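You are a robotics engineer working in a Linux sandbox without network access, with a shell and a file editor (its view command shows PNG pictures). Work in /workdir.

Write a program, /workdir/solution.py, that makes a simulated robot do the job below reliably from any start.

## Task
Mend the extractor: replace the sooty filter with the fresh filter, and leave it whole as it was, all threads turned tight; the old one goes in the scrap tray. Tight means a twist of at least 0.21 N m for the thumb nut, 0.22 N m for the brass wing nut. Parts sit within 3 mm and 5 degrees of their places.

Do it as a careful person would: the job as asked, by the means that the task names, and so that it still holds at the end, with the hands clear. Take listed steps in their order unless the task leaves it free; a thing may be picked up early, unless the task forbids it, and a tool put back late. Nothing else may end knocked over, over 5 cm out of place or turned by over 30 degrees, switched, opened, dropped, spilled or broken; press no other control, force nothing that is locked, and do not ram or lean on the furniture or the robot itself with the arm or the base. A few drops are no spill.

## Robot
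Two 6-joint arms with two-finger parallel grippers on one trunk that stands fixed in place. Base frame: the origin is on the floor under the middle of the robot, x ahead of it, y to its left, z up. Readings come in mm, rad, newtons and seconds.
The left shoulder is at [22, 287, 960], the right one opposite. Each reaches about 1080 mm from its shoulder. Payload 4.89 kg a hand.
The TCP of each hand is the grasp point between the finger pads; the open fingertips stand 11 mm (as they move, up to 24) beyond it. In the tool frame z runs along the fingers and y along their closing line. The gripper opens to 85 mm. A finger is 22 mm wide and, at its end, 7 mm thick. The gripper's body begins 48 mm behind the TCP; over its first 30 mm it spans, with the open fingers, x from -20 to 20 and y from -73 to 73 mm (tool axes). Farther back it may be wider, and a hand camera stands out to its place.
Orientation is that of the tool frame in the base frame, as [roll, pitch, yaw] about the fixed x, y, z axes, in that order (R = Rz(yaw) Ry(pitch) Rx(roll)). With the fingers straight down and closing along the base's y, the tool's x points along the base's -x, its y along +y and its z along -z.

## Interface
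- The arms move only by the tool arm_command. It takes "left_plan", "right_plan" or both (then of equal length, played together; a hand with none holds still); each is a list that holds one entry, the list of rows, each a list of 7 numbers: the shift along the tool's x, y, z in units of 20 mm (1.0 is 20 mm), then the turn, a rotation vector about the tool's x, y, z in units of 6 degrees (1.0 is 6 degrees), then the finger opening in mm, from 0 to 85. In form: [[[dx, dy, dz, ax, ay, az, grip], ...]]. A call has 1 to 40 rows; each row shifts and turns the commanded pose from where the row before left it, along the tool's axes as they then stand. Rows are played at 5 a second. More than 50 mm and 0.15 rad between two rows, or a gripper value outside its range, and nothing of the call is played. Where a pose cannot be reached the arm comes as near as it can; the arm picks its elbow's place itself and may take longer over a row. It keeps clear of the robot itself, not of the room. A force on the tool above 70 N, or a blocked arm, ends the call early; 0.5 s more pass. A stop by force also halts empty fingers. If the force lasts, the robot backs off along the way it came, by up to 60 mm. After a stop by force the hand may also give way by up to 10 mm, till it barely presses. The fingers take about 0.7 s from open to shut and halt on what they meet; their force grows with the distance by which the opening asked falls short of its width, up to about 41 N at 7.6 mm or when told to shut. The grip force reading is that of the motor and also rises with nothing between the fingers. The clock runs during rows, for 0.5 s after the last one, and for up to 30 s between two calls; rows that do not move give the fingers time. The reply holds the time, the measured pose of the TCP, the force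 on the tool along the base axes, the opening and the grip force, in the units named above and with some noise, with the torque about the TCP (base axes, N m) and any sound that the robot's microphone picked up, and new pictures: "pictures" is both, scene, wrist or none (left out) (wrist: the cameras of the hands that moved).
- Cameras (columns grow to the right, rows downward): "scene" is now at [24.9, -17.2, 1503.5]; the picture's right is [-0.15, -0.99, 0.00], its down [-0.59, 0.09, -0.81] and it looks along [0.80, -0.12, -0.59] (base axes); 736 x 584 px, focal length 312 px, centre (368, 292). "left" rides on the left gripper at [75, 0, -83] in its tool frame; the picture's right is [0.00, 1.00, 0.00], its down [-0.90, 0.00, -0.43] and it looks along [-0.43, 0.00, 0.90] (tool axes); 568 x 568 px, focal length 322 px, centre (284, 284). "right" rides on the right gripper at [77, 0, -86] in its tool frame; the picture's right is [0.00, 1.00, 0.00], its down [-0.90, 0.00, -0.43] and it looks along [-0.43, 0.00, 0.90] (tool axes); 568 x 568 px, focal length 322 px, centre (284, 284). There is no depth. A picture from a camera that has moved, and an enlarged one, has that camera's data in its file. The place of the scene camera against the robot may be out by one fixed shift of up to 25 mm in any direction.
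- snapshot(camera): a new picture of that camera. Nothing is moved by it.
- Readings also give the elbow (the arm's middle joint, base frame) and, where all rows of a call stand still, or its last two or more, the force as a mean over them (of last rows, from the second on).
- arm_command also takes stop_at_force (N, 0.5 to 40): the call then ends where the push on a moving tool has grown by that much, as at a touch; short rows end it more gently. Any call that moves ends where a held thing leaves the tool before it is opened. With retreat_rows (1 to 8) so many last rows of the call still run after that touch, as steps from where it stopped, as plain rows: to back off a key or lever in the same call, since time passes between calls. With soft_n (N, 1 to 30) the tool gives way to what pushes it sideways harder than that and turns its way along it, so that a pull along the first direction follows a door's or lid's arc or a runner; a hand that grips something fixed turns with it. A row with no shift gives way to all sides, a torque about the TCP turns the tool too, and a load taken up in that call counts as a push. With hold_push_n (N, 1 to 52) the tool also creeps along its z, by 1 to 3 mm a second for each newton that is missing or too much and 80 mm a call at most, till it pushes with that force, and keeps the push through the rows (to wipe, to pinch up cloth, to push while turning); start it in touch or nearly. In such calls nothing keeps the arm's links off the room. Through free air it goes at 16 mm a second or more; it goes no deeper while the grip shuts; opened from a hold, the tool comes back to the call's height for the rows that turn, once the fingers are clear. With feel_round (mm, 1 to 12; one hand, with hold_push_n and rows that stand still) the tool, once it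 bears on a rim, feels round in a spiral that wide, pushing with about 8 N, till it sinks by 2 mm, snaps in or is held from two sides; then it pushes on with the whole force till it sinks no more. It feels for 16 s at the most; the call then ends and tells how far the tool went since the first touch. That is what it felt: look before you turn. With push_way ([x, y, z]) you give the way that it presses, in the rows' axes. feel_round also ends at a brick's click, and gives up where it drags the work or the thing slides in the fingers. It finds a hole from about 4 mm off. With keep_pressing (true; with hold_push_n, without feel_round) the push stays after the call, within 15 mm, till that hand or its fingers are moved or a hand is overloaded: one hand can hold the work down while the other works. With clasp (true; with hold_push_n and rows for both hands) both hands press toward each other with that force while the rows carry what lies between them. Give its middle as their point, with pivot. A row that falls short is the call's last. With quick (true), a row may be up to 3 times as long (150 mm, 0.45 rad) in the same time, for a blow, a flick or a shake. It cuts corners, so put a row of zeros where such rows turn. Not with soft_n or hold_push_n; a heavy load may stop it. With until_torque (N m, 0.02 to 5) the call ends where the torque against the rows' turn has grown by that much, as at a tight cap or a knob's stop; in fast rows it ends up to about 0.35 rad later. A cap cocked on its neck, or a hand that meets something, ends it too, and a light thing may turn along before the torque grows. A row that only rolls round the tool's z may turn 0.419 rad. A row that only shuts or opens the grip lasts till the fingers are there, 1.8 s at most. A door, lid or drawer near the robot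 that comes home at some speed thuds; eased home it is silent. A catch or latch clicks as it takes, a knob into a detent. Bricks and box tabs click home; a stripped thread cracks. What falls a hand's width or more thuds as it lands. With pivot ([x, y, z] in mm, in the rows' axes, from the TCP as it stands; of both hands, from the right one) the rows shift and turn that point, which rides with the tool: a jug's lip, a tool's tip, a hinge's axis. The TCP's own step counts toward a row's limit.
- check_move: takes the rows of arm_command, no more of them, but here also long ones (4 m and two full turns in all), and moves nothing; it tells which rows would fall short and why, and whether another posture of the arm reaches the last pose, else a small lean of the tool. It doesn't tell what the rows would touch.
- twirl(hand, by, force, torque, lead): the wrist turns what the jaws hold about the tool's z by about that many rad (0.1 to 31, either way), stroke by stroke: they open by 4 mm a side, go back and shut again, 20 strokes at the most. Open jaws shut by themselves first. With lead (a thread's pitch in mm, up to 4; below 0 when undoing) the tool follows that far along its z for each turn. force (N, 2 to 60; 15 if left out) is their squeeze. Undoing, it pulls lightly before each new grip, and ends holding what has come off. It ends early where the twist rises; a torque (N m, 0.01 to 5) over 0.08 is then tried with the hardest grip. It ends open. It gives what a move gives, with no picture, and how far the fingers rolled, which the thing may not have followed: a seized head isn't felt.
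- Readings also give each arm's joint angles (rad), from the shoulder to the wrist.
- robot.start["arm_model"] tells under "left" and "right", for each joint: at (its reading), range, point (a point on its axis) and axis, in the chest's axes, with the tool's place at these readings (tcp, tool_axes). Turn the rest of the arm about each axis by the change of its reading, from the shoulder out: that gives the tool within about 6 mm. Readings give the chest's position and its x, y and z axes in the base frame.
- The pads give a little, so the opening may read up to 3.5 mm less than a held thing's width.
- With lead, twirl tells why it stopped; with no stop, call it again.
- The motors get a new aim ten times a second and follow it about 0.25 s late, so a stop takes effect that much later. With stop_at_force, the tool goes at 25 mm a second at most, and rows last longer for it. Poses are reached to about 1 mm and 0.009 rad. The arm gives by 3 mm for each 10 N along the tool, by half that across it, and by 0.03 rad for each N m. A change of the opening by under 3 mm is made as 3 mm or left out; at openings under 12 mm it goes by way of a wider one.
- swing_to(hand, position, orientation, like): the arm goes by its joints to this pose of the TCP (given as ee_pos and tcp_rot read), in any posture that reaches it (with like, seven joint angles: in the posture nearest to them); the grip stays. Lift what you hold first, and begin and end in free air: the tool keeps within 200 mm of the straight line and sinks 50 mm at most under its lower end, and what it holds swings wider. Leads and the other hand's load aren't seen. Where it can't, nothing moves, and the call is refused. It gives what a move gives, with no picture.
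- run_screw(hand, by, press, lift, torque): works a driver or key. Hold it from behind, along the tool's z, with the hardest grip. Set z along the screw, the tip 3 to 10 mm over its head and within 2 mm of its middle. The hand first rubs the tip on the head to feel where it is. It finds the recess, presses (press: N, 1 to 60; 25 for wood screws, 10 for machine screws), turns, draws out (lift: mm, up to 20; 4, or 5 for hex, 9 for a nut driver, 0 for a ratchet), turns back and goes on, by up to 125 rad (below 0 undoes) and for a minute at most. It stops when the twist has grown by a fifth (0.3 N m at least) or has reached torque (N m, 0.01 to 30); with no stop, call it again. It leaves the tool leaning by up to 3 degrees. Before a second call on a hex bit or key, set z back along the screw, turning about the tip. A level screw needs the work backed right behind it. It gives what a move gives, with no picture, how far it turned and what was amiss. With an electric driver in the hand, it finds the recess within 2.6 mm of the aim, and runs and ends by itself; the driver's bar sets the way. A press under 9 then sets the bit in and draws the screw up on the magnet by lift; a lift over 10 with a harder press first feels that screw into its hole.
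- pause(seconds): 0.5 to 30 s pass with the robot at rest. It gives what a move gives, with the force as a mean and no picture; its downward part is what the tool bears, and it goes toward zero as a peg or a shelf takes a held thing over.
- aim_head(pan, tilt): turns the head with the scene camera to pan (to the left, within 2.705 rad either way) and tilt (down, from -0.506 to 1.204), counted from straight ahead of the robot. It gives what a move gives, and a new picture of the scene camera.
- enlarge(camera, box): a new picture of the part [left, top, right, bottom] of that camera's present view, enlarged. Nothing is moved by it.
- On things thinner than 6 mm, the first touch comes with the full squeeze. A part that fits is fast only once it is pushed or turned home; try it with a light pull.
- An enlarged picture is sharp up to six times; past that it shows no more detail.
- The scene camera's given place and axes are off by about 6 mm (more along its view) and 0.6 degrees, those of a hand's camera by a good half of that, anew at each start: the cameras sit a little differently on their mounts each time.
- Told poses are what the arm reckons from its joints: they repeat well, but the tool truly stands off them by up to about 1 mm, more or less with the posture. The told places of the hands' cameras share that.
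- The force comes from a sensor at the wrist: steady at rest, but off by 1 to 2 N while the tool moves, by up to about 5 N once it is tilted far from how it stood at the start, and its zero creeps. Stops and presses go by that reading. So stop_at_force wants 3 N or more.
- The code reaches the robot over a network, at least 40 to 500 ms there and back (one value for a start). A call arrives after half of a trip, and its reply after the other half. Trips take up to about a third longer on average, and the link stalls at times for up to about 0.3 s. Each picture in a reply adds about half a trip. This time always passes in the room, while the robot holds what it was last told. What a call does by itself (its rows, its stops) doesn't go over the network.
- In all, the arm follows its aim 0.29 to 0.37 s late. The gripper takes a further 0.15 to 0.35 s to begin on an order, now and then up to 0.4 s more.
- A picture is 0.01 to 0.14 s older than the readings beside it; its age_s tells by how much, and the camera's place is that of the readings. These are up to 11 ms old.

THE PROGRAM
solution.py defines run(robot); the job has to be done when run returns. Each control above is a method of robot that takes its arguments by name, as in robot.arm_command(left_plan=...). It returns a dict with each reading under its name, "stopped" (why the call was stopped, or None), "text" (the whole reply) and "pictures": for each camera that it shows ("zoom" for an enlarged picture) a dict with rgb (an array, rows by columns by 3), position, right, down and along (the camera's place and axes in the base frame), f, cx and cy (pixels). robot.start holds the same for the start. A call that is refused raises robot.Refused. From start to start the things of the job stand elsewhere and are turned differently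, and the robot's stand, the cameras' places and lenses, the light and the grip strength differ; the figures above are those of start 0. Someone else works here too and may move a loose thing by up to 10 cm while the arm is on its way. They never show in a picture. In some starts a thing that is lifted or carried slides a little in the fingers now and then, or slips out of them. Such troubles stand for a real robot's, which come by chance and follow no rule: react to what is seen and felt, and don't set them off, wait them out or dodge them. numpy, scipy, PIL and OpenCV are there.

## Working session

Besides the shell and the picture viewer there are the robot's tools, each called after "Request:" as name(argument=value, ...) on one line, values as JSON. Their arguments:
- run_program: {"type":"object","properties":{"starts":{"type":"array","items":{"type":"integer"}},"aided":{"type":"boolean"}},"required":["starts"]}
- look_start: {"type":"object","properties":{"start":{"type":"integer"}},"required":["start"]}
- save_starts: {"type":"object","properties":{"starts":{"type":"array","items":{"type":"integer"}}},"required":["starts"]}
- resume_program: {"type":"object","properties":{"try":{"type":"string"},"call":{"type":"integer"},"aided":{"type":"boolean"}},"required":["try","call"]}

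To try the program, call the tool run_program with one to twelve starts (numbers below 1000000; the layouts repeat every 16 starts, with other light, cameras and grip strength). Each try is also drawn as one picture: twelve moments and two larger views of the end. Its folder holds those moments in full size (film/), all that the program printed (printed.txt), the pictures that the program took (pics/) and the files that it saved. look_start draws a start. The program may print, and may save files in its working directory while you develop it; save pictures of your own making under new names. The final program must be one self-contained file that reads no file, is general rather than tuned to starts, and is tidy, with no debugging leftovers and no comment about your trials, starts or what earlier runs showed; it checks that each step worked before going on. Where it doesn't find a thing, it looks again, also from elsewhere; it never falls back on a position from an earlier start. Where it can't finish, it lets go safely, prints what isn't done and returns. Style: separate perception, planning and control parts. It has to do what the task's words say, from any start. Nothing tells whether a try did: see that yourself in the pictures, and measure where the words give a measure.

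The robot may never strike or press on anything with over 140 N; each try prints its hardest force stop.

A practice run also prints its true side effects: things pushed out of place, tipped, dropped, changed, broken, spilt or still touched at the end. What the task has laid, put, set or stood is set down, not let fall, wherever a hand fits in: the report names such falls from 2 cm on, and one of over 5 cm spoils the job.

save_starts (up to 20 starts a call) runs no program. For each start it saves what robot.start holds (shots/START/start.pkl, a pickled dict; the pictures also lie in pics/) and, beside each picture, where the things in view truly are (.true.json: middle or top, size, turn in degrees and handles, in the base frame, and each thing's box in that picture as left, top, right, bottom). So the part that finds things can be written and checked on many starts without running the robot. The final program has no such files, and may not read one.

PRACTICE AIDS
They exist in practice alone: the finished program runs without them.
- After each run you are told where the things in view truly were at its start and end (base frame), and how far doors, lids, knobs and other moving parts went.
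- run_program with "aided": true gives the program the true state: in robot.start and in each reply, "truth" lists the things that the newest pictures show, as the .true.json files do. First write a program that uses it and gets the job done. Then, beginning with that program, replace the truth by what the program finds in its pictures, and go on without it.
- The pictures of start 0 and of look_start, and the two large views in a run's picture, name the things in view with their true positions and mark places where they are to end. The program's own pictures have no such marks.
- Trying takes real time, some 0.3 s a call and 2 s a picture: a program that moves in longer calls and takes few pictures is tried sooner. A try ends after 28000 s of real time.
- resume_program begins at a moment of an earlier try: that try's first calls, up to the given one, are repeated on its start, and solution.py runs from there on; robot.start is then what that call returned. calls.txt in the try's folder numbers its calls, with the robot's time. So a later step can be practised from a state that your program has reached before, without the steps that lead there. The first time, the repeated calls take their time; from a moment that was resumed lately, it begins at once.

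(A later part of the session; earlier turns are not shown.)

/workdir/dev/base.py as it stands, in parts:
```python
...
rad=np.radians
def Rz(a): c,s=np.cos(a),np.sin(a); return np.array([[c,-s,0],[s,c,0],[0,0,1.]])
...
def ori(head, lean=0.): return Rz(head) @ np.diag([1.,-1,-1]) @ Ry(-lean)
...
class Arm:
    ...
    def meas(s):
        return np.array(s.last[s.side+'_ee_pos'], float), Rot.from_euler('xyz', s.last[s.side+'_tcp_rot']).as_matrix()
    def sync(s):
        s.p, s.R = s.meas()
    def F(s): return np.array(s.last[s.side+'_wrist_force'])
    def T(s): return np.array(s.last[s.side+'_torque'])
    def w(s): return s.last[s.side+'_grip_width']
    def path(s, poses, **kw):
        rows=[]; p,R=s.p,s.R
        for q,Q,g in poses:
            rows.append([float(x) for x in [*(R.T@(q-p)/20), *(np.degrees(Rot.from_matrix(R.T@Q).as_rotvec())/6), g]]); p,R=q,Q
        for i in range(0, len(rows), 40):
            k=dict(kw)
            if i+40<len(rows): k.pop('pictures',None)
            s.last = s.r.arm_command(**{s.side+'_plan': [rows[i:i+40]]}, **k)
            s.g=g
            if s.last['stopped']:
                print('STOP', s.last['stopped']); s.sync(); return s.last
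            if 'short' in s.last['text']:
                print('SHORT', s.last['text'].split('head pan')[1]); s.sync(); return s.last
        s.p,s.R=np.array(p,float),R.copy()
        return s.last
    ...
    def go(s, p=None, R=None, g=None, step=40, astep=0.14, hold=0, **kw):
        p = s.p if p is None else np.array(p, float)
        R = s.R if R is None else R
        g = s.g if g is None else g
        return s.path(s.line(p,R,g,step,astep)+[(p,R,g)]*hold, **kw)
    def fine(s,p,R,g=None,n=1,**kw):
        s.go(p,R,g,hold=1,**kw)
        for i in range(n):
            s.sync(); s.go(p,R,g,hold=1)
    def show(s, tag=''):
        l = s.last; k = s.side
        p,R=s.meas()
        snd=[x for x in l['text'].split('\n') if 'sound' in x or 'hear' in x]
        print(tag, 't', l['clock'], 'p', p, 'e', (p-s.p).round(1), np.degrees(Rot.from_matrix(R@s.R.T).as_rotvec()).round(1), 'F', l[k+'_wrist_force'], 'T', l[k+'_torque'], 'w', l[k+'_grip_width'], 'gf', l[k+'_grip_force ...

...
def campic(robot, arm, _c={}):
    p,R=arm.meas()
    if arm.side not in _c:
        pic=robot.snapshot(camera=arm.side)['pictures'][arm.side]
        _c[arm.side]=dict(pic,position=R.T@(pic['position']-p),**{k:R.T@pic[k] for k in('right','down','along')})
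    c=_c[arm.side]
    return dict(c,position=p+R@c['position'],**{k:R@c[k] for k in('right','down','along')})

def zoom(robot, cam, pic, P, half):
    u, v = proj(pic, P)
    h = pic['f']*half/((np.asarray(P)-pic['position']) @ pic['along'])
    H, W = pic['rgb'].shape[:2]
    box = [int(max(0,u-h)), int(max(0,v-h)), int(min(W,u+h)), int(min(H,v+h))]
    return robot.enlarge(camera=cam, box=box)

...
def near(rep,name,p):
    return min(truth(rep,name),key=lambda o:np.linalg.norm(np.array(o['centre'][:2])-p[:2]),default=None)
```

```bash
cd /workdir; cat runs/005_start2/printed.txt | head -20
```

```text
at t 9.3 p [ 565.2   94.4 1008.2] e [-0.4 -0.4 -0.2] [-0.4 -0.1 -0.1] F [-0.1, -0.9, -0.5] T [0.11, -0.05, 0.03] w 46.5 gf 0.2
start [569.0, 92.0, 990.0] -45.0 0 [980.0, 1001.0]
grip t 12.2 p [ 565.7   95.2 1008.3] e [ 0.1  0.4 -0.1] [-0.3 -0.2 -0. ] F [1.9, 1.2, -0.7] T [0.1, -0.05, 0.04] w 16.7 gf 37.9
2 t 13.7 p [ 565.5   95.1 1008.3] e [ 0.   0.4 -0.1] [-0.3 -0.2  0.2] F [-0.1, -0.7, -0.8] T [0.06, -0.05, -0.02] w 16.7 gf 37.8
4 t 15.2 p [ 565.4   95.  1008.3] e [ 0.   0.4 -0.1] [-0.2 -0.1  0.1] F [-0.1, -0.7, -0.7] T [0.08, -0.07, -0.03] w 16.7 gf 37.5
6 t 16.7 p [ 565.4   94.8 1008.3] e [ 0.1  0.3 -0.1] [-0.4  0.   0.1] F [-1.0, 2.3, -0.5] T [0.02, 0.01, 0.02] w 16.7 gf 38.0
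8 t 18.2 p [ 565.3   94.7 1008.3] e [ 0.1  0.3 -0.1] [-0.4  0.1  0.3] F [-0.4, 2.8, -0.7] T [0.01, 0.03, -0.01] w 16.7 gf 37.4
10 t 19.7 p [ 565.4   94.3 1008.2] e [ 0.3  0.1 -0.2] [-0.3 -0.1  0.1] F [-0.2, -0.5, -0.3] T [0.1, -0.02, 0.04] w 16.7 gf 37.6
14 t 21.2 p [ 565.2   94.  1008.2] e [ 0.3  0.  -0.2] [-0.4 -0.1 -0. ] F [-0.8, 3.2, -0.9] T [0.07, -0.04, 0.0] w 16.7 gf 38.2
18 t 22.7 p [ 565.1   93.8 1008.2] e [ 0.3  0.1 -0.2] [-0.4 -0.1  0.1] F [-0.1, -0.9, -1.0] T [0.09, -0.06, 0.0] w 16.7 gf 38.1
24 t 24.2 p [ 564.6   93.3 1008.2] e [ 0.   0.  -0.2] [-0.5 -0.2  0.1] F [2.2, 2.5, -0.4] T [0.02, -0.05, 0.02] w 16.7 gf 37.3
30 t 25.8 p [ 564.5   92.8 1008.2] e [ 0.1 -0.  -0.2] [-0.5 -0.1  0.4] F [-0.1, 2.1, -0.4] T [0.0, -0.03, 0.03] w 16.7 gf 38.0
40 t 27.5 p [ 564.4   91.9 1008.4] e [ 0.1 -0.2  0. ] [-0.1 -0.2  0.2] F [-0.5, -0.1, -0.8] T [0.28, -0.12, 0.06] w 16.7 gf 37.4
50 t 29.2 p [ 564.2   91.2 1008.2] e [-0.1 -0.1 -0.2] [-0.1 -0.2  0.2] F [0.0, -0.9, -0.8] T [0.11, -0.06, 0.0] w 16.7 gf 37.2
s1 [568.0, 92.0, 991.0] 5.0 0 [980.0, 1001.0]
grip t 37.6 p [ 568.6   96.5 1008.8] e [0.3 0.4 0.4] [-0.2 -0.3  0.1] F [2.8, -0.3, -0.5] T [0.05, -0.27, -0.01] w 36.0 gf 37.8
turned t 40.7 p [ 564.4   91.1 1009. ] e [ 0.1 -0.2  0.6] [-0.  -0.2  0.1] F [2.8, -0.6, 1.8] T [0.19, -0.21, -0.02] w 36.0 gf 37.2
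0 [568.0, 92.0, 991.0] 95.0 0 [980.0, 1001.0]
grip t 49.0 p [ 568.8   97.  1008.3] e [ 0.5  0.9 -0.1] [-0.2 -0.2  0.2] F [3.1, -0.2, -0.2] T [0.05, -0.08, 0.01] w 16.7 gf 38.4
turned t 52.1 p [ 563.8   91.2 1008.4] e [-0.5 -0.1  0. ] [-0.2 -0.4 -0. ] F [3.9, -4.7, -0.6] T [0.19, -0.09, -0.03] w 16.7 gf 37.8
```

```bash
cd /workdir; cat > dev/e5.py <<'EOF'
def run(robot):
    L, R = Arm(robot,'left'), Arm(robot,'right')
    R.go([350,-300,1300], ori(np.pi), g=85)
    for kw in [{}, dict(stop_at_force=20), dict(quick=True), dict(pivot=[0,0,0])]:
        L.fine(np.array([450,250,1250.]),ori(np.pi))
        p0,R0=L.meas()
        rows=[[0,1.5,0,0,0,1.4,85]]*5+[[0,-1.5,0,0,0,-1.4,85]]*5
        L.last=robot.arm_command(left_plan=[rows*2+[[0,0,0,0,0,0,85]]*2],**kw)
        p1,R1=L.meas(); print(kw,R0.T@(p1-p0),L.last['clock'])
        L.sync()
    for nsub in (1,2,4,100):
        p=np.zeros(3);Q=np.eye(3)
        for r in rows*2:
            for k in range(nsub):
                p=p+Q@np.array(r[:3])*20/nsub; Q=Q@Rz(rad(r[5]*6/nsub))
        print(nsub,p)
    L.fine(np.array([450,250,1250.]),ori(np.pi))
    for i in range(6):
        L.last=robot.pause(seconds=0.5); L.show('pause')
    print(L.last['text'])
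    for i in range(4):
        L.go(hold=3); L.show('still')
    for i in range(8):
        L.go(L.p+[0.2,0,0]); L.show('step')
    for i in range(8):
        L.go(L.p-[0.2,0,0]); L.show('step')
EOF
cat dev/base.py dev/e5.py > solution.py
```

```text
(no output)
```

Request:
run_program(starts=[2])

```text
start 2: the program ran to its end; ended at 82 s after 41 calls; force stops 0; side effects: none; picture: runs/006_start2/film.png
truly, at the start (base frame, mm): fresh filter middle [526.0, -155.0, 942.0], turned 43.0 degrees; intake cowl middle [627.0, 33.0, 1062.0], turned -45.0 degrees; brass wing nut middle [569.0, 92.0, 990.0], turned -45.0 degrees; brass wing nut middle [686.0, -26.0, 990.0], turned -45.0 degrees; fume scrap top [475.0, 185.0, 904.0], turned -45.0 degrees; scrap tray middle [475.0, 185.0, 915.0], turned -45.0 degrees; leaflet middle [715.0, 326.0, 1020.0], turned -45.0 degrees; extractor housing middle [627.0, 33.0, 995.0], turned -45.0 degrees
truly, at the end (base frame, mm): fresh filter middle [526.0, -155.0, 942.0], turned 43.0 degrees; intake cowl middle [627.0, 33.0, 1062.0], turned -45.0 degrees; brass wing nut middle [569.0, 92.0, 990.0], turned -45.0 degrees; brass wing nut middle [686.0, -26.0, 990.0], turned -45.0 degrees; fume scrap top [475.0, 185.0, 904.0], turned -45.0 degrees; scrap tray middle [475.0, 185.0, 915.0], turned -45.0 degrees; leaflet middle [715.0, 326.0, 1020.0], turned -45.0 degrees; extractor housing middle [627.0, 33.0, 995.0], turned -45.0 degrees
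ll t 62.5 p [ 451.   250.1 1250. ] e [1.  0.1 0. ] [ 0.4  0.2 -0.2] F [-0.1, 0.2, -0.1] T [-0.02, -0.03, 0.01] w 85.2 gf 0.0
still t 64.0 p [ 451.   250.2 1250. ] e [1.  0.2 0. ] [ 0.4  0.2 -0.2] F [-0.1, 0.0, -0.2] T [0.0, 0.0, -0.01] w 85.2 gf 0.1
still t 65.5 p [ 451.   250.1 1250. ] e [1.  0.1 0. ] [ 0.4  0.2 -0.2] F [0.1, 0.2, -0.2] T [-0.02, 0.02, 0.0] w 85.2 gf 0.0
still t 67.0 p [ 451.   250.1 1250. ] e [1.  0.1 0. ] [ 0.4  0.2 -0.2] F [0.0, 0.1, 0.0] T [0.0, 0.0, 0.0] w 85.2 gf 0.0
step t 67.9 p [ 451.   250.1 1250. ] e [0.8 0.1 0. ] [ 0.4  0.2 -0.2] F [0.2, 0.2, -0.1] T [-0.03, 0.02, 0.0] w 85.2 gf 0.1
step t 68.8 p [ 451.   250.1 1250. ] e [0.6 0.1 0. ] [ 0.4  0.2 -0.2] F [-0.1, 0.0, -0.3] T [0.0, 0.0, 0.0] w 85.2 gf 0.0
step t 69.7 p [ 451.   250.1 1250. ] e [0.4 0.1 0. ] [ 0.4  0.2 -0.2] F [-0.1, 0.2, -0.2] T [-0.02, -0.02, 0.0] w 85.2 gf 0.0
step t 70.6 p [ 451.   250.1 1250. ] e [0.2 0.1 0. ] [ 0.4  0.2 -0.2] F [0.1, 0.1, -0.3] T [-0.01, 0.0, 0.0] w 85.2 gf 0.0
step t 71.5 p [ 452.1  250.3 1250. ] e [1.1 0.3 0. ] [ 0.4  0.2 -0.2] F [-0.2, -0.2, -0.1] T [0.02, -0.04, -0.02] w 85.2 gf 0.1
step t 72.4 p [ 451.9  250.3 1250.1] e [0.7 0.3 0.1] [ 0.4  0.2 -0.2] F [-0.3, -0.1, 0.0] T [0.02, -0.06, 0.0] w 85.2 gf 0.1
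step t 73.3 p [ 451.9  250.3 1250.1] e [0.5 0.3 0.1] [ 0.4  0.2 -0.2] F [-0.2, -0.1, 0.0] T [-0.01, -0.03, -0.01] w 85.2 gf 0.1
step t 74.2 p [ 451.9  250.3 1250.1] e [0.3 0.3 0.1] [ 0.4  0.2 -0.2] F [-0.2, -0.1, -0.3] T [0.0, -0.03, -0.01] w 85.2 gf 0.0
step t 75.1 p [ 451.9  250.3 1250.1] e [0.5 0.3 0.1] [ 0.4  0.2 -0.2] F [-0.6, -0.1, 0.0] T [0.01, -0.09, -0.01] w 85.2 gf 0.1
step t 76.0 p [ 451.9  250.3 1250.1] e [0.7 0.3 0.1] [ 0.4  0.2 -0.2] F [0.0, -0.1, 0.2] T [0.0, -0.01, 0.0] w 85.2 gf 0.0
step t 76.9 p [ 451.9  250.3 1250.1] e [0.9 0.3 0.1] [ 0.4  0.2 -0.2] F [-0.1, 0.0, 0.1] T [-0.01, -0.02, -0.01] w 85.2 gf 0.0
step t 77.9 p [ 451.9  250.3 1250.1] e [1.1 0.3 0.1] [ 0.4  0.2 -0.2] F [-0.3, -0.1, 0.1] T [0.0, -0.05, 0.0] w 85.2 gf 0.0
step t 78.8 p [ 451.  250. 1250.] e [0.4 0.  0. ] [ 0.4  0.2 -0.2] F [0.1, 0.0, 0.0] T [-0.02, 0.0, -0.01] w 85.2 gf 0.0
step t 79.8 p [ 451.1  250.  1249.9] e [ 0.7  0.  -0.1] [ 0.4  0.2 -0.2] F [0.1, -0.1, 0.0] T [0.01, 0.01, -0.01] w 85.2 gf 0.1
step t 80.7 p [ 451.1  250.  1250. ] e [0.9 0.  0. ] [ 0.4  0.2 -0.2] F [0.2, -0.2, 0.1] T [0.01, 0.01, -0.01] w 85.2 gf 0.1
step t 81.6 p [ 451.1  250.  1250. ] e [1.1 0.  0. ] [ 0.4  0.2 -0.2] F [0.0, -0.1, 0.2] T [0.01, -0.02, -0.01] w 85.2 gf 0.0
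```

```bash
cd /workdir; cat runs/006_start2/printed.txt | grep -v "^right\|^chest\|^step"
```

```text
{} [40.11  15.177  0.536] 9.2
{'stop_at_force': 20} [40.526 16.235  0.626] 36.8
{'quick': True} [40.447 14.944 -0.554] 44.3
{'pivot': [0, 0, 0]} [40.587 15.409  0.388] 51.8
1 [40.148 15.411  0.   ]
2 [20.074  7.706  0.   ]
4 [10.037  3.853  0.   ]
100 [0.401 0.154 0.   ]
pause t 55.3 p [ 450.9  250.2 1250. ] e [0.9 0.2 0. ] [ 0.4  0.2 -0.2] F [-0.3, 0.2, -0.4] T [-0.03, -0.05, 0.0] w 85.2 gf 0.1
pause t 56.4 p [ 451.   250.1 1250. ] e [1.  0.1 0. ] [ 0.4  0.2 -0.2] F [0.0, 0.1, -0.3] T [0.0, -0.01, -0.01] w 85.2 gf 0.1
pause t 57.5 p [ 451.   250.1 1250. ] e [1.  0.1 0. ] [ 0.4  0.2 -0.2] F [-0.1, 0.0, -0.4] T [0.01, -0.02, -0.01] w 85.2 gf 0.0
pause t 58.6 p [ 451.   250.1 1250. ] e [1.  0.1 0. ] [ 0.4  0.2 -0.2] F [-0.1, 0.1, -0.1] T [-0.01, -0.02, 0.0] w 85.2 gf 0.2
pause t 59.7 p [ 451.   250.1 1250. ] e [1.  0.1 0. ] [ 0.4  0.2 -0.2] F [0.0, 0.1, -0.4] T [0.0, 0.0, -0.01] w 85.2 gf 0.1
pause t 60.9 p [ 451.   250.1 1250. ] e [1.  0.1 0. ] [ 0.4  0.2 -0.2] F [-0.2, 0.0, -0.3] T [0.01, -0.03, 0.0] w 85.2 gf 0.0
clock: 60.9
left_ee_pos: [451.0, 250.1, 1250.0]
left_tcp_rot: [3.135, -0.003, 3.138]
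left_wrist_force: [-0.2, 0.0, -0.3]
left_mean force: [-0.06, 0.1, -0.25]
left_torque: [0.01, -0.03, 0.0]
left_grip_width: 85.2
left_grip_force: 0.0
left_joint angles: [0.094, -0.162, 0.0, 1.442, 1.274, 1.578, 0.091]
left_elbow: [-9.1, 420.0, 1379.0]
head pan, tilt: [0.15, 0.733]
still t 62.5 p [ 451.   250.1 1250. ] e [1.  0.1 0. ] [ 0.4  0.2 -0.2] F [-0.1, 0.2, -0.1] T [-0.02, -0.03, 0.01] w 85.2 gf 0.0
still t 64.0 p [ 451.   250.2 1250. ] e [1.  0.2 0. ] [ 0.4  0.2 -0.2] F [-0.1, 0.0, -0.2] T [0.0, 0.0, -0.01] w 85.2 gf 0.1
still t 65.5 p [ 451.   250.1 1250. ] e [1.  0.1 0. ] [ 0.4  0.2 -0.2] F [0.1, 0.2, -0.2] T [-0.02, 0.02, 0.0] w 85.2 gf 0.0
still t 67.0 p [ 451.   250.1 1250. ] e [1.  0.1 0. ] [ 0.4  0.2 -0.2] F [0.0, 0.1, 0.0] T [0.0, 0.0, 0.0] w 85.2 gf 0.0
```

```bash
cd /workdir; cat > dev/e5.py <<'EOF'
def run(robot):
    L, R = Arm(robot,'left'), Arm(robot,'right')
    R.go([350,-300,1300], ori(np.pi), g=85)
    L.go(np.array([450,250,1250.]),ori(np.pi))
    Z=[[0,0,0,0,0,0,85]]
    for x in [0.004,0.0014,0.0004]:
        p0,R0=L.meas()
        for k in range(2):
            L.last=robot.arm_command(left_plan=[[[x,0.5,x,x*3,0,0,85],[x,-0.5,x,x*3,0,0,85]]*19+Z*2])
        p1,R1=L.meas(); print(x,R0.T@(p1-p0),76*20*x,np.degrees(Rot.from_matrix(R0.T@R1).as_rotvec()),76*18*x)
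    L.sync()
    n = np.array([450,250,200]); out=rad(135); lean=rad(16)
    def pose(phi,dz=0):
        Q=ori(out+rad(phi),lean)
        return n+[0,0,993+dz]-Q[:,2]*16, Q
    def arc(a,b,g,dz=0,dz2=None,st=8):
        dz2=dz if dz2 is None else dz2
        k=int(np.ceil(abs(b-a)/st))
        return [(*pose(a+(b-a)*i/k,dz+(dz2-dz)*i/k),g) for i in range(1,k+1)]
    L.go(*pose(50))
    for i in range(6):
        L.path(arc(50,-40,46)); L.show('a'); L.path(arc(-40,50,46)); L.show('b')
EOF
cat dev/base.py dev/e5.py > solution.py
```

```text
(no output)
```

Request:
run_program(starts=[2], aided=true)

```text
start 2: the program ran to its end; ended at 94 s after 21 calls; force stops 0; side effects: none; picture: runs/007_start2/film.png
truly, at the start (base frame, mm): fresh filter middle [526.0, -155.0, 942.0], turned 43.0 degrees; intake cowl middle [627.0, 33.0, 1062.0], turned -45.0 degrees; brass wing nut middle [569.0, 92.0, 990.0], turned -45.0 degrees; brass wing nut middle [686.0, -26.0, 990.0], turned -45.0 degrees; fume scrap top [475.0, 185.0, 904.0], turned -45.0 degrees; scrap tray middle [475.0, 185.0, 915.0], turned -45.0 degrees; leaflet middle [715.0, 326.0, 1020.0], turned -45.0 degrees; extractor housing middle [627.0, 33.0, 995.0], turned -45.0 degrees
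truly, at the end (base frame, mm): fresh filter middle [526.0, -155.0, 942.0], turned 43.0 degrees; intake cowl middle [627.0, 33.0, 1062.0], turned -45.0 degrees; brass wing nut middle [569.0, 92.0, 990.0], turned -45.0 degrees; brass wing nut middle [686.0, -26.0, 990.0], turned -45.0 degrees; fume scrap top [475.0, 185.0, 904.0], turned -45.0 degrees; scrap tray middle [475.0, 185.0, 915.0], turned -45.0 degrees; leaflet middle [715.0, 326.0, 1020.0], turned -45.0 degrees; extractor housing middle [627.0, 33.0, 995.0], turned -45.0 degrees
0.004 [ 7.3   -0.778  7.303] 6.08 [ 5.329  0.114 -0.006] 5.472
0.0014 [ 0.501 -0.129 -0.288] 2.128 [ 1.776 -0.343  0.028] 1.9152
0.0004 [-0.     0.086 -0.112] 0.608 [ 0.974  0.391 -0.101] 0.5472
a t 59.5 p [ 449.8  254.3 1208.6] e [ 0.2 -0.1  0.2] [-0.2 -0.3  0.1] F [0.1, -0.6, -0.4] T [0.06, 0.0, -0.02] w 46.5 gf 0.0
b t 62.6 p [ 446.   249.9 1207.9] e [ 0.4  0.3 -0.5] [-0.2 -0.2  0. ] F [-0.2, -0.9, -0.6] T [0.14, -0.05, 0.04] w 46.5 gf 0.1
a t 65.7 p [ 449.1  254.8 1208.4] e [-0.5  0.4  0. ] [ 0.  -0.3 -0.2] F [-0.1, -0.5, -0.4] T [0.04, -0.04, -0.03] w 46.5 gf 0.0
b t 68.8 p [ 444.5  250.5 1208.4] e [-1.1  0.9  0. ] [-0.2 -0.2  0.2] F [0.0, -0.8, -0.5] T [0.12, -0.04, 0.02] w 46.5 gf 0.1
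a t 72.1 p [ 448.2  255.2 1208.3] e [-1.4  0.8 -0.1] [-0.1  0.   0.1] F [0.2, -0.5, -0.2] T [0.05, 0.03, -0.03] w 46.5 gf 0.1
b t 75.2 p [ 444.   251.1 1208.3] e [-1.6  1.5 -0.1] [-0.3 -0.2 -0.1] F [-0.2, -1.0, -0.5] T [0.14, -0.05, 0.03] w 46.5 gf 0.0
a t 78.3 p [ 447.8  256.  1208.1] e [-1.8  1.6 -0.3] [-0.2 -0.2 -0.1] F [0.1, -0.3, -0.6] T [0.01, 0.01, -0.03] w 46.5 gf 0.1
b t 81.4 p [ 443.3  251.8 1208.1] e [-2.3  2.2 -0.3] [-0.3 -0.   0.1] F [-0.4, -1.0, -0.5] T [0.16, -0.08, 0.02] w 46.5 gf 0.1
a t 84.5 p [ 447.7  256.9 1208. ] e [-1.9  2.5 -0.4] [-0.1 -0.2 -0.1] F [-0.1, -0.2, -0.4] T [0.01, -0.03, 0.01] w 46.5 gf 0.1
b t 87.6 p [ 442.7  252.6 1208.5] e [-2.9  3.   0.1] [-0.2 -0.1  0.1] F [-0.3, -0.7, -0.3] T [0.12, -0.07, 0.02] w 46.5 gf 0.0
a t 90.7 p [ 446.4  257.2 1208.1] e [-3.2  2.8 -0.3] [-0.2 -0.3 -0.1] F [0.1, -0.5, -0.2] T [0.04, 0.01, -0.02] w 46.5 gf 0.0
b t 93.8 p [ 442.2  252.6 1208.5] e [-3.4  3.   0.1] [-0.3 -0.1  0.1] F [-0.3, -0.9, -0.4] T [0.12, -0.07, 0.03] w 46.5 gf 0.1
```

```bash
cd /workdir; python3 - <<'EOF'
s=open('dev/base.py').read()
s=s.replace("rows.append([float(x) for x in [*(R.T@(q-p)/20), *(np.degrees(Rot.from_matrix(R.T@Q).as_rotvec())/6), g]]); p,R=q,Q",
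"d=np.round(R.T@(q-p),1); rows.append([float(x) for x in [*(d/20), *(np.degrees(Rot.from_matrix(R.T@Q).as_rotvec())/6), g]]); p,R=p+R@d,Q")
open('dev/base.py','w').write(s)
EOF
cat > dev/e4.py <<'EOF'
def run(robot):
    L, R = Arm(robot,'left'), Arm(robot,'right')
    R.go([350,-300,1300], ori(np.pi), g=85)
    n = np.array([568.7,91.7,0]); out=rad(135); lean=rad(16)
    def pose(phi,dz=0):
        Q=ori(out+rad(phi),lean)
        return n+[0,0,993+dz]-Q[:,2]*16, Q
    def arc(a,b,g,dz=0,dz2=None,st=8):
        dz2=dz if dz2 is None else dz2
        k=int(np.ceil(abs(b-a)/st))
        return [(*pose(a+(b-a)*i/k,dz+(dz2-dz)*i/k),g) for i in range(1,k+1)]
    p,Q=pose(0); L.go(p-Q[:,2]*200,Q,g=46); L.fine(p-Q[:,2]*30,Q)
    L.go(p,Q,step=4,stop_at_force=5,hold=2); L.show('at')
    def look(tag):
        r=zoom(robot,'left',campic(robot,L),n+[0,0,996],30); o=near(r,'brass wing nut',n); print(tag,o['centre'],o['yaw'],o['tilt'],o['foot_top_z'])
    look('start')
    L.go(g=0,hold=4); L.show('grip')
    L.path(arc(0,50,0)); look('s1')
    dz=0.2
    for i in range(45):
        L.path([(*pose(50,dz),46)]*4+arc(50,-40,46,dz)+[(*pose(-40,dz),0)]*5)
        L.path(arc(-40,50,0,dz,dz+2)+[(*pose(50,dz+2),0)]*2); L.show('turned %d dz %.1f'%(i,dz))
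        dz+=0.375
        if i%4==3: look(i)
        if L.F()[2]>-2.5 and i>2:
            L.go(pose(50,dz+5)[0],step=1,hold=2); L.show('pull')
            if L.F()[2]>-2.5: break
            L.go(pose(50,dz)[0])
    look('free')
    L.go(L.p+[0,0,25],step=5,hold=2); L.show('up'); look('up')
EOF
cat dev/base.py dev/e4.py > solution.py
```

```text
(no output)
```

Request:
run_program(starts=[2], aided=true)

```text
start 2: the program ran to its end; ended at 246 s after 68 calls; force stops 0; side effects: fume wing0 is still touched; picture: runs/008_start2/film.png
truly, at the start (base frame, mm): fresh filter middle [526.0, -155.0, 942.0], turned 43.0 degrees; intake cowl middle [627.0, 33.0, 1062.0], turned -45.0 degrees; brass wing nut middle [569.0, 92.0, 990.0], turned -45.0 degrees; brass wing nut middle [686.0, -26.0, 990.0], turned -45.0 degrees; fume scrap top [475.0, 185.0, 904.0], turned -45.0 degrees; scrap tray middle [475.0, 185.0, 915.0], turned -45.0 degrees; leaflet middle [715.0, 326.0, 1020.0], turned -45.0 degrees; extractor housing middle [627.0, 33.0, 995.0], turned -45.0 degrees
truly, at the end (base frame, mm): fresh filter middle [526.0, -155.0, 942.0], turned 43.0 degrees; intake cowl middle [627.0, 33.0, 1062.0], turned -45.0 degrees; brass wing nut middle [569.0, 92.0, 1028.0], turned 9.0 degrees; brass wing nut middle [686.0, -26.0, 990.0], turned -45.0 degrees; fume scrap top [475.0, 185.0, 904.0], turned -45.0 degrees; extractor housing middle [627.0, 33.0, 995.0], turned -45.0 degrees; scrap tray middle [475.0, 185.0, 915.0], turned -45.0 degrees; leaflet middle [715.0, 326.0, 1020.0], turned -45.0 degrees; left workbench drawer middle [648.0, -89.0, 778.0], slid to 0.0 (shut 0.0, open 415.0); ear defenders middle [898.0, 120.0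, 941.0], turned 45.0 degrees
truly, parts that move: left workbench drawer slides from 0 (shut) to 415 (open) mm: 0 at the start, 0 to 0 on the way, 0 at the end
   91.4 1012.6] e [ 0.7  0.1 -1.7] [0.1 0.1 0. ] F [-1.3, -1.7, -3.2] T [0.09, -0.1, 0.02] w 36.0 gf 37.5
turned 11 dz 4.3 t 127.6 p [ 565.1   91.5 1012.5] e [ 0.8  0.2 -2.2] [-0.   0.1  0.1] F [-1.9, -1.1, -3.7] T [0.09, -0.06, 0.01] w 16.7 gf 38.2
11 [568.0, 92.0, 994.0] 7.0 0 [984.0, 1005.0]
turned 12 dz 4.7 t 137.3 p [ 565.1   91.3 1013. ] e [ 0.8 -0.  -2. ] [ 0.   0.1 -0.1] F [-1.8, -1.9, -3.7] T [0.1, -0.03, 0.03] w 36.0 gf 37.7
turned 13 dz 5.1 t 146.7 p [ 564.7   91.2 1013.5] e [ 0.4 -0.1 -2. ] [ 0.1 -0.1  0.2] F [-1.8, -1.9, -4.2] T [0.07, 0.01, 0.01] w 16.7 gf 37.7
turned 14 dz 5.5 t 156.1 p [ 564.6   91.2 1014.1] e [ 0.3 -0.1 -1.8] [-0.1  0.  -0.1] F [-1.5, -1.8, -4.6] T [0.08, -0.03, 0.02] w 36.0 gf 37.3
turned 15 dz 5.8 t 165.5 p [ 564.9   91.2 1014.3] e [ 0.6 -0.1 -1.9] [0.  0.2 0.1] F [-1.7, -1.8, -4.1] T [0.11, -0.05, 0.01] w 16.7 gf 37.3
15 [568.0, 92.0, 996.0] 7.0 0 [985.0, 1006.0]
turned 16 dz 6.2 t 174.9 p [ 564.8   91.1 1014.9] e [ 0.5 -0.2 -1.7] [-0.2 -0.1  0.3] F [-1.6, -1.0, -7.0] T [0.01, 0.04, 0.03] w 36.0 gf 37.7
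turned 17 dz 6.6 t 184.6 p [ 564.9   91.3 1014.8] e [ 0.6  0.  -2.2] [-0.2  0.1  0. ] F [-1.8, -1.8, -3.8] T [0.09, -0.02, 0.02] w 16.7 gf 37.7
turned 18 dz 7.0 t 194.0 p [ 564.8   91.3 1015.8] e [ 0.5  0.  -1.5] [-0.3 -0.   0.2] F [-1.2, -1.5, -3.7] T [0.09, -0.05, 0.04] w 36.0 gf 37.7
turned 19 dz 7.3 t 203.5 p [ 564.6   91.2 1015.9] e [ 0.3 -0.1 -1.8] [0.1 0.1 0. ] F [-1.9, -1.6, -3.9] T [0.1, -0.04, 0.04] w 16.7 gf 37.5
19 [568.0, 92.0, 997.0] 8.0 0 [986.0, 1007.0]
turned 20 dz 7.7 t 213.1 p [ 564.9   91.5 1016.2] e [ 0.6  0.2 -1.8] [-0.2  0.2 -0.2] F [-1.1, -1.8, -4.7] T [-0.06, -0.03, 0.01] w 36.0 gf 37.9
turned 21 dz 8.1 t 222.5 p [ 564.8   91.1 1016.7] e [ 0.5 -0.2 -1.7] [-0.   0.2 -0.1] F [-1.4, -2.1, -4.2] T [0.11, -0.02, 0.02] w 16.7 gf 37.8
turned 22 dz 8.4 t 231.7 p [ 564.1   91.1 1017.1] e [-0.2 -0.2 -1.8] [-0.   0.2  0. ] F [-1.4, -1.6, -4.3] T [0.12, -0.06, 0.01] w 36.0 gf 37.5
turned 23 dz 8.8 t 241.2 p [ 564.9   91.7 1019.5] e [0.6 0.4 0.3] [0.  0.  0.1] F [-0.2, -0.8, -0.5] T [0.13, -0.05, 0.03] w 16.7 gf 37.6
23 [569.0, 92.0, 1000.0] 9.0 0 [990.0, 1011.0]
pull t 243.3 p [ 564.7   91.7 1022.4] e [ 0.4  0.4 -0.2] [ 0.  0. -0.] F [-0.4, -1.0, -0.9] T [0.17, -0.11, 0.04] w 16.7 gf 37.0
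free [568.0, 92.0, 1003.0] 9.0 0 [993.0, 1014.0]
up t 245.8 p [ 565.    91.5 1047.1] e [ 0.7  0.2 -0.4] [ 0.  0. -0.] F [-0.4, -0.8, -0.9] T [0.13, -0.1, 0.03] w 16.7 gf 37.3
up [569.0, 92.0, 1028.0] 9.0 0 [1017.0, 1039.0]
```

```bash
cd /workdir; cat runs/008_start2/printed.txt | head -30 | cut -c1-150; tail -5 runs/008_start2/calls.txt
```

```text
at t 9.3 p [ 566.    94.7 1008.2] e [ 0.4 -0.1 -0.2] [-0.1  0.1 -0. ] F [-0.2, -0.9, -0.4] T [0.11, -0.06, 0.03] w 46.5 gf 0.2
start [569.0, 92.0, 990.0] -45.0 0 [980.0, 1001.0]
grip t 11.8 p [ 566.    94.7 1008.3] e [ 0.4 -0.1 -0.1] [-0.1  0.1 -0. ] F [0.2, -0.4, -0.3] T [0.1, -0.05, 0.03] w 16.7 gf 38.0
s1 [569.0, 92.0, 991.0] 5.0 0 [980.0, 1001.0]
turned 0 dz 0.2 t 23.9 p [ 564.6   91.2 1008.9] e [ 0.3 -0.1 -1.7] [-0.1  0.2  0.2] F [-1.7, -1.8, -4.0] T [0.05, -0.05, 0.03] w 36.0 gf 37.6
turned 1 dz 0.6 t 33.4 p [ 564.7   91.1 1008.7] e [ 0.4 -0.2 -2.2] [0.  0.  0.2] F [-1.4, -1.4, -4.3] T [0.15, -0.02, 0.04] w 16.7 gf 38.2
turned 2 dz 0.9 t 42.6 p [ 564.8   91.3 1009.7] e [ 0.5  0.  -1.6] [-0.   0.1  0.1] F [-1.1, -1.6, -3.4] T [0.09, -0.05, 0.02] w 36.0 gf 38.0
turned 3 dz 1.3 t 52.3 p [ 565.2   91.5 1009.7] e [ 0.9  0.1 -2. ] [-0.1  0.2  0.1] F [-1.9, -0.9, -4.0] T [0.05, -0.04, 0.0] w 16.7 gf 37.0
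3 [568.0, 92.0, 992.0] 6.0 0 [981.0, 1002.0]
turned 4 dz 1.7 t 61.6 p [ 564.6   91.3 1010.2] e [ 0.3 -0.1 -1.9] [-0.2  0.1 -0.1] F [-1.6, -1.7, -4.5] T [0.05, -0.05, 0.03] w 36.0 gf 37.7
turned 5 dz 2.1 t 71.0 p [ 565.2   91.5 1011.1] e [ 0.9  0.2 -1.4] [-0.2  0.1  0. ] F [-0.7, -1.0, -3.2] T [0.05, -0.09, 0.01] w 16.7 gf 38.2
turned 6 dz 2.5 t 80.3 p [ 564.8   91.4 1011.3] e [ 0.5  0.1 -1.5] [-0.   0.1 -0.2] F [-0.9, -1.2, -3.3] T [0.03, -0.02, 0.0] w 36.0 gf 38.0
turned 7 dz 2.8 t 89.7 p [ 564.9   91.4 1011.8] e [ 0.6  0.  -1.4] [0.  0.2 0.1] F [-1.1, -0.8, -3.4] T [0.07, -0.03, 0.01] w 16.7 gf 37.5
7 [568.0, 92.0, 993.0] 7.0 0 [983.0, 1004.0]
turned 8 dz 3.2 t 99.3 p [ 564.8   91.2 1011.9] e [ 0.5 -0.1 -1.7] [-0.1 -0.1  0.1] F [-1.4, -2.1, -4.5] T [0.12, -0.02, 0.06] w 36.0 gf 37.4
turned 9 dz 3.6 t 108.7 p [ 564.7   91.1 1011.9] e [ 0.4 -0.2 -2. ] [-0.1  0.   0.2] F [-1.8, -0.9, -4.4] T [0.07, -0.03, 0.0] w 16.7 gf 38.3
turned 10 dz 4.0 t 118.2 p [ 565.    91.4 1012.6] e [ 0.7  0.1 -1.7] [0.1 0.1 0. ] F [-1.3, -1.7, -3.2] T [0.09, -0.1, 0.02] w 36.0 gf 37.5
turned 11 dz 4.3 t 127.6 p [ 565.1   91.5 1012.5] e [ 0.8  0.2 -2.2] [-0.   0.1  0.1] F [-1.9, -1.1, -3.7] T [0.09, -0.06, 0.01] w 16.7 gf 38.2
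11 [568.0, 92.0, 994.0] 7.0 0 [984.0, 1005.0]
turned 12 dz 4.7 t 137.3 p [ 565.1   91.3 1013. ] e [ 0.8 -0.  -2. ] [ 0.   0.1 -0.1] F [-1.8, -1.9, -3.7] T [0.1, -0.03, 0.03] w 36.0 gf 37.7
turned 13 dz 5.1 t 146.7 p [ 564.7   91.2 1013.5] e [ 0.4 -0.1 -2. ] [ 0.1 -0.1  0.2] F [-1.8, -1.9, -4.2] T [0.07, 0.01, 0.01] w 16.7 gf 37.7
turned 14 dz 5.5 t 156.1 p [ 564.6   91.2 1014.1] e [ 0.3 -0.1 -1.8] [-0.1  0.  -0.1] F [-1.5, -1.8, -4.6] T [0.08, -0.03, 0.02] w 36.0 gf 37.3
turned 15 dz 5.8 t 165.5 p [ 564.9   91.2 1014.3] e [ 0.6 -0.1 -1.9] [0.  0.2 0.1] F [-1.7, -1.8, -4.1] T [0.11, -0.05, 0.01] w 16.7 gf 37.3
15 [568.0, 92.0, 996.0] 7.0 0 [985.0, 1006.0]
turned 16 dz 6.2 t 174.9 p [ 564.8   91.1 1014.9] e [ 0.5 -0.2 -1.7] [-0.2 -0.1  0.3] F [-1.6, -1.0, -7.0] T [0.01, 0.04, 0.03] w 36.0 gf 37.7
turned 17 dz 6.6 t 184.6 p [ 564.9   91.3 1014.8] e [ 0.6  0.  -2.2] [-0.2  0.1  0. ] F [-1.8, -1.8, -3.8] T [0.09, -0.02, 0.02] w 16.7 gf 37.7
turned 18 dz 7.0 t 194.0 p [ 564.8   91.3 1015.8] e [ 0.5  0.  -1.5] [-0.3 -0.   0.2] F [-1.2, -1.5, -3.7] T [0.09, -0.05, 0.04] w 36.0 gf 37.7
turned 19 dz 7.3 t 203.5 p [ 564.6   91.2 1015.9] e [ 0.3 -0.1 -1.8] [0.1 0.1 0. ] F [-1.9, -1.6, -3.9] T [0.1, -0.04, 0.04] w 16.7 gf 37.5
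19 [568.0, 92.0, 997.0] 8.0 0 [986.0, 1007.0]
turned 20 dz 7.7 t 213.1 p [ 564.9   91.5 1016.2] e [ 0.6  0.2 -1.8] [-0.2  0.2 -0.2] F [-1.1, -1.8, -4.7] T [-0.06, -0.03, 0.01] w 36.0 gf 37.9
64 241.3 s enlarge
65 243.3 s arm_command
66 243.4 s enlarge
67 245.8 s arm_command
68 245.8 s enlarge
```

```bash
cd /workdir; cat > dev/e6.py <<'EOF'
def run(robot):
    L, R = Arm(robot,'left'), Arm(robot,'right'); L.g=0
    n = np.array([568.7,91.7,0]); out=rad(135); lean=rad(16)
    def pose(phi,dz=0):
        Q=ori(out+rad(phi),lean)
        return n+[0,0,993+dz]-Q[:,2]*16, Q
    def arc(a,b,g,dz=0,dz2=None,st=8):
        dz2=dz if dz2 is None else dz2
        k=int(np.ceil(abs(b-a)/st))
        return [(*pose(a+(b-a)*i/k,dz+(dz2-dz)*i/k),g) for i in range(1,k+1)]
    def look(tag):
        r=zoom(robot,'left',campic(robot,L),n+[0,0,996],30); o=near(r,'brass wing nut',n); print(tag,o['centre'],o['yaw'],o['tilt'],o['foot_top_z'])
    L.go(*pose(50,20)); 
    L.go(*pose(50,5),step=1,stop_at_force=3); L.show('down'); look('down')
    dz=8.8
    L.go(*pose(50,dz+1),hold=1)
    L.go(g=46,hold=4); look('released')
    L.go(g=0,hold=4);
    for i in range(23):
        L.path(arc(50,-40,0,dz,dz-0.375)); dz-=0.375
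        L.show('turned %d dz %.1f'%(i,dz))
        L.path([(*pose(-40,dz),46)]*4+arc(-40,50,46,dz)+[(*pose(50,dz),0)]*5)
        if i%4==3 or i<3 or i>20: look(i)
    a=50
    for b in range(45,-41,-5):
        L.path(arc(a,b,0,dz)+[(*pose(b,dz),0)]*1); L.show(b); a=b
    look('end')
EOF
cat dev/base.py dev/e6.py > solution.py
```

```text
(no output)
```

Request:
resume_program(try="008_start2", call=68, aided=true)

```text
start 2: the program ran to its end; ended at 498 s after 83 calls; force stops 0; side effects: fume wing0 is still touched; picture: runs/009_start2/film.png
truly, at the start (base frame, mm): fresh filter middle [526.0, -155.0, 942.0], turned 43.0 degrees; intake cowl middle [627.0, 33.0, 1062.0], turned -45.0 degrees; brass wing nut middle [569.0, 92.0, 990.0], turned -45.0 degrees; brass wing nut middle [686.0, -26.0, 990.0], turned -45.0 degrees; fume scrap top [475.0, 185.0, 904.0], turned -45.0 degrees; scrap tray middle [475.0, 185.0, 915.0], turned -45.0 degrees; leaflet middle [715.0, 326.0, 1020.0], turned -45.0 degrees; extractor housing middle [627.0, 33.0, 995.0], turned -45.0 degrees
truly, at the end (base frame, mm): fresh filter middle [526.0, -155.0, 942.0], turned 43.0 degrees; intake cowl middle [627.0, 33.0, 1062.0], turned -45.0 degrees; brass wing nut middle [568.0, 92.0, 991.0], turned 10.0 degrees; brass wing nut middle [686.0, -25.0, 990.0], turned -45.0 degrees; fume scrap top [475.0, 185.0, 904.0], turned -45.0 degrees; extractor housing middle [627.0, 33.0, 995.0], turned -45.0 degrees; scrap tray middle [475.0, 185.0, 915.0], turned -45.0 degrees; leaflet middle [715.0, 326.0, 1020.0], turned -45.0 degrees; left workbench drawer middle [648.0, -89.0, 778.0], slid to 0.0 (shut 0.0, open 415.0); ear defenders middle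 [898.0, 120.0, 941.0], turned 45.0 degrees
truly, parts that move: left workbench drawer slides from 0 (shut) to 415 (open) mm: 0 at the start, 0 to 0 on the way, 0 at the end
96.4 1009.1] e [0.2 0.3 0.5] [-0.1  0.1 -0. ] F [1.4, 0.4, 2.7] T [0.01, 0.0, 0.03] w 16.7 gf 38.1
22 [568.0, 92.0, 991.0] 100.0 0 [980.0, 1001.0]
45 t 479.1 p [ 564.1   91.6 1008.9] e [-0.2 -0.1  0.3] [-0.1  0.   0.3] F [-0.6, -0.8, -0.4] T [0.17, -0.08, 0.07] w 36.0 gf 37.9
40 t 480.2 p [ 564.2   91.9 1008.7] e [-0.1 -0.2  0.1] [-0.1  0.   0.3] F [-0.6, 0.3, -0.4] T [0.13, -0.11, 0.06] w 36.0 gf 37.6
35 t 481.3 p [ 564.2   92.3 1008.7] e [-0.2 -0.2  0.1] [-0.1  0.   0.4] F [-0.4, 0.2, -0.3] T [0.1, -0.08, 0.06] w 36.0 gf 37.9
30 t 482.4 p [ 564.2   92.6 1008.8] e [-0.2 -0.2  0.2] [-0.1  0.   0.2] F [-0.2, -0.3, 0.0] T [0.13, -0.09, 0.06] w 36.0 gf 38.4
25 t 483.5 p [ 564.4   93.  1008.8] e [-0.2 -0.2  0.3] [-0.1  0.   0.3] F [0.2, 0.1, 0.0] T [0.18, -0.07, 0.09] w 36.0 gf 37.6
20 t 484.6 p [ 564.5   93.6 1009. ] e [-0.2 -0.   0.5] [-0.   0.   0.3] F [-0.3, -0.7, -0.4] T [0.14, -0.09, 0.06] w 36.0 gf 38.1
15 t 485.8 p [ 564.7   94.  1009. ] e [-0.2  0.2  0.5] [-0.  -0.1  0.3] F [0.3, -0.8, -0.6] T [0.22, -0.05, 0.06] w 36.0 gf 37.9
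10 t 487.0 p [ 564.8   94.3 1008.7] e [-0.3  0.1  0.2] [-0.1 -0.1  0.3] F [0.1, -0.6, -0.8] T [0.13, -0.08, 0.04] w 36.0 gf 37.6
5 t 488.2 p [ 565.1   94.6 1008.7] e [-0.2  0.1  0.2] [-0.1 -0.1  0.2] F [0.0, -0.8, -0.7] T [0.12, -0.12, 0.06] w 36.0 gf 37.6
0 t 489.4 p [ 565.6   94.9 1008.8] e [0.  0.1 0.3] [-0.  -0.1  0.1] F [0.2, -0.1, -0.8] T [0.16, -0.1, 0.04] w 36.0 gf 37.8
-5 t 490.5 p [ 565.9   95.2 1008.8] e [0.  0.1 0.3] [-0.1 -0.  -0. ] F [0.3, -0.7, -0.6] T [0.15, -0.1, 0.06] w 36.0 gf 38.4
-10 t 491.6 p [ 566.    95.4 1008.7] e [-0.2  0.   0.2] [-0.1 -0.   0.1] F [-0.4, -1.1, -0.7] T [0.12, -0.09, 0.03] w 36.0 gf 37.6
-15 t 492.7 p [ 566.3   95.7 1008.7] e [-0.3  0.2  0.1] [-0.1 -0.1  0.1] F [0.5, -0.1, -0.2] T [0.13, -0.06, 0.03] w 36.0 gf 37.6
-20 t 493.8 p [ 566.9   96.  1008.6] e [0.1 0.3 0. ] [-0.1 -0.1  0.1] F [-0.1, -0.9, -0.4] T [0.13, -0.08, 0.05] w 36.0 gf 37.6
-25 t 494.9 p [ 567.3   96.1 1008.6] e [0.1 0.3 0. ] [-0.1 -0.1  0.3] F [-0.5, -0.9, -0.1] T [0.12, -0.1, 0.03] w 36.0 gf 37.5
-30 t 496.1 p [ 567.7   96.3 1008.6] e [0.1 0.3 0. ] [-0.1 -0.1  0.2] F [0.5, -0.9, -0.1] T [0.09, -0.07, 0.03] w 36.0 gf 37.6
-35 t 497.2 p [ 568.1   96.4 1008.6] e [0.2 0.3 0. ] [-0.1 -0.1  0.2] F [0.4, -0.4, -0.2] T [0.1, -0.04, 0.01] w 36.0 gf 38.2
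-40 t 498.3 p [ 568.3   96.5 1008.6] e [-0.   0.4  0. ] [-0.1 -0.1  0.1] F [0.6, -0.9, 0.0] T [0.1, -0.08, 0.02] w 36.0 gf 37.7
end [568.0, 92.0, 991.0] 10.0 0 [980.0, 1001.0]
```

```bash
cd /workdir; cat runs/009_start2/printed.txt | head -16 | cut -c1-150; tail -3 runs/009_start2/calls.txt
```

```text
STOP stopped in row 13 (left hand): the force on the tool changed by as much as was asked; the commanded pose now lies on the row's line, as far along
down t 250.2 p [ 564.4   91.2 1017.4] e [0. 0. 0.] [0. 0. 0.] F [-0.2, -0.9, 0.5] T [0.16, -0.04, 0.04] w 16.7 gf 37.7
down [568.0, 92.0, 998.0] 9.0 0 [987.0, 1008.0]
released [568.0, 92.0, 998.0] 10.0 0 [987.0, 1008.0]
turned 0 dz 8.4 t 259.5 p [ 568.4   96.2 1018.1] e [0.1 0.1 1.3] [-0.3 -0.2 -0.1] F [-0.2, -0.2, 4.4] T [0.08, 0.03, 0.03] w 16.7 gf 37.9
0 [568.0, 92.0, 998.0] -80.0 0 [987.0, 1008.0]
turned 1 dz 8.1 t 269.9 p [ 568.6   96.4 1016.7] e [0.3 0.4 0.3] [-0.2 -0.2  0.2] F [0.6, -0.1, 0.2] T [0.11, -0.06, 0.0] w 36.0 gf 37.4
1 [568.0, 92.0, 997.0] -170.0 0 [987.0, 1008.0]
turned 2 dz 7.7 t 279.5 p [ 568.6   96.  1016.2] e [ 0.3 -0.1  0.2] [-0.2 -0.2 -0.1] F [0.6, -0.3, -0.9] T [0.1, -0.05, 0.01] w 16.7 gf 37.7
2 [568.0, 92.0, 997.0] 100.0 0 [987.0, 1008.0]
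turned 3 dz 7.3 t 289.3 p [ 568.4   96.7 1016.5] e [0.1 0.6 0.8] [-0.2  0.   0.2] F [-0.3, 0.9, 3.2] T [0.02, -0.06, 0.02] w 36.0 gf 37.7
3 [568.0, 92.0, 997.0] 9.0 0 [986.0, 1007.0]
turned 4 dz 6.9 t 299.0 p [ 568.4   96.4 1015.5] e [0.  0.3 0.2] [-0.1 -0.   0.1] F [-0.1, 3.6, 0.5] T [0.1, -0.08, 0.03] w 16.7 gf 37.7
turned 5 dz 6.6 t 308.6 p [ 568.4   96.5 1015.7] e [0.  0.3 0.8] [-0.1  0.  -0. ] F [-0.4, 2.4, 2.9] T [0.11, -0.09, -0.01] w 36.0 gf 38.1
turned 6 dz 6.2 t 318.6 p [ 568.4   96.1 1014.7] e [ 0.1 -0.   0.1] [-0.2 -0.3 -0. ] F [0.3, 0.0, -0.2] T [0.05, -0.1, 0.04] w 16.7 gf 37.2
turned 7 dz 5.8 t 328.0 p [ 568.6   96.4 1014.8] e [0.3 0.3 0.7] [-0.2  0.1  0.2] F [0.6, -0.4, 2.8] T [0.05, -0.06, 0.02] w 36.0 gf 37.5
149 497.2 s arm_command
150 498.3 s arm_command
151 498.4 s enlarge
```

```bash
cd /workdir; cat > dev/e6.py <<'EOF'
def run(robot):
    L, R = Arm(robot,'left'), Arm(robot,'right'); L.g=0
    n = np.array([568.7,91.7,0]); out=rad(135); lean=rad(16)
    def pose(phi,dz=0):
        Q=ori(out+rad(phi),lean)
        return n+[0,0,993+dz]-Q[:,2]*16, Q
    def arc(a,b,g,dz=0,dz2=None,st=8):
        dz2=dz if dz2 is None else dz2
        k=int(np.ceil(abs(b-a)/st))
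        return [(*pose(a+(b-a)*i/k,dz+(dz2-dz)*i/k),g) for i in range(1,k+1)]
    def look(tag):
        r=zoom(robot,'left',campic(robot,L),n+[0,0,996],30); o=near(r,'brass wing nut',n); return o['yaw'],o['foot_top_z']
    dz=0
    for k in range(3):
        L.path([(*pose(-40,dz),46)]*4+arc(-40,50,46,dz)+[(*pose(50,dz),0)]*5)
        a=50
        for b in range(44,-41,-6):
            L.path(arc(a,b,0,dz)+[(*pose(b,dz),0)]*1); a=b
            t=L.last['text'].split('head pan')[1].split('\n')[1:]
            print(k,b,L.T()[2],L.F(),L.w(),round(np.degrees(Rot.from_matrix(L.meas()[1]@L.R.T).as_rotvec()[2]),1),look('') if b%12==8 else '',t,[x for x in L.last if 'sound' in x])
            if abs(L.T()[2])>2: return
EOF
cat dev/base.py dev/e6.py > solution.py
```

```text
(no output)
```

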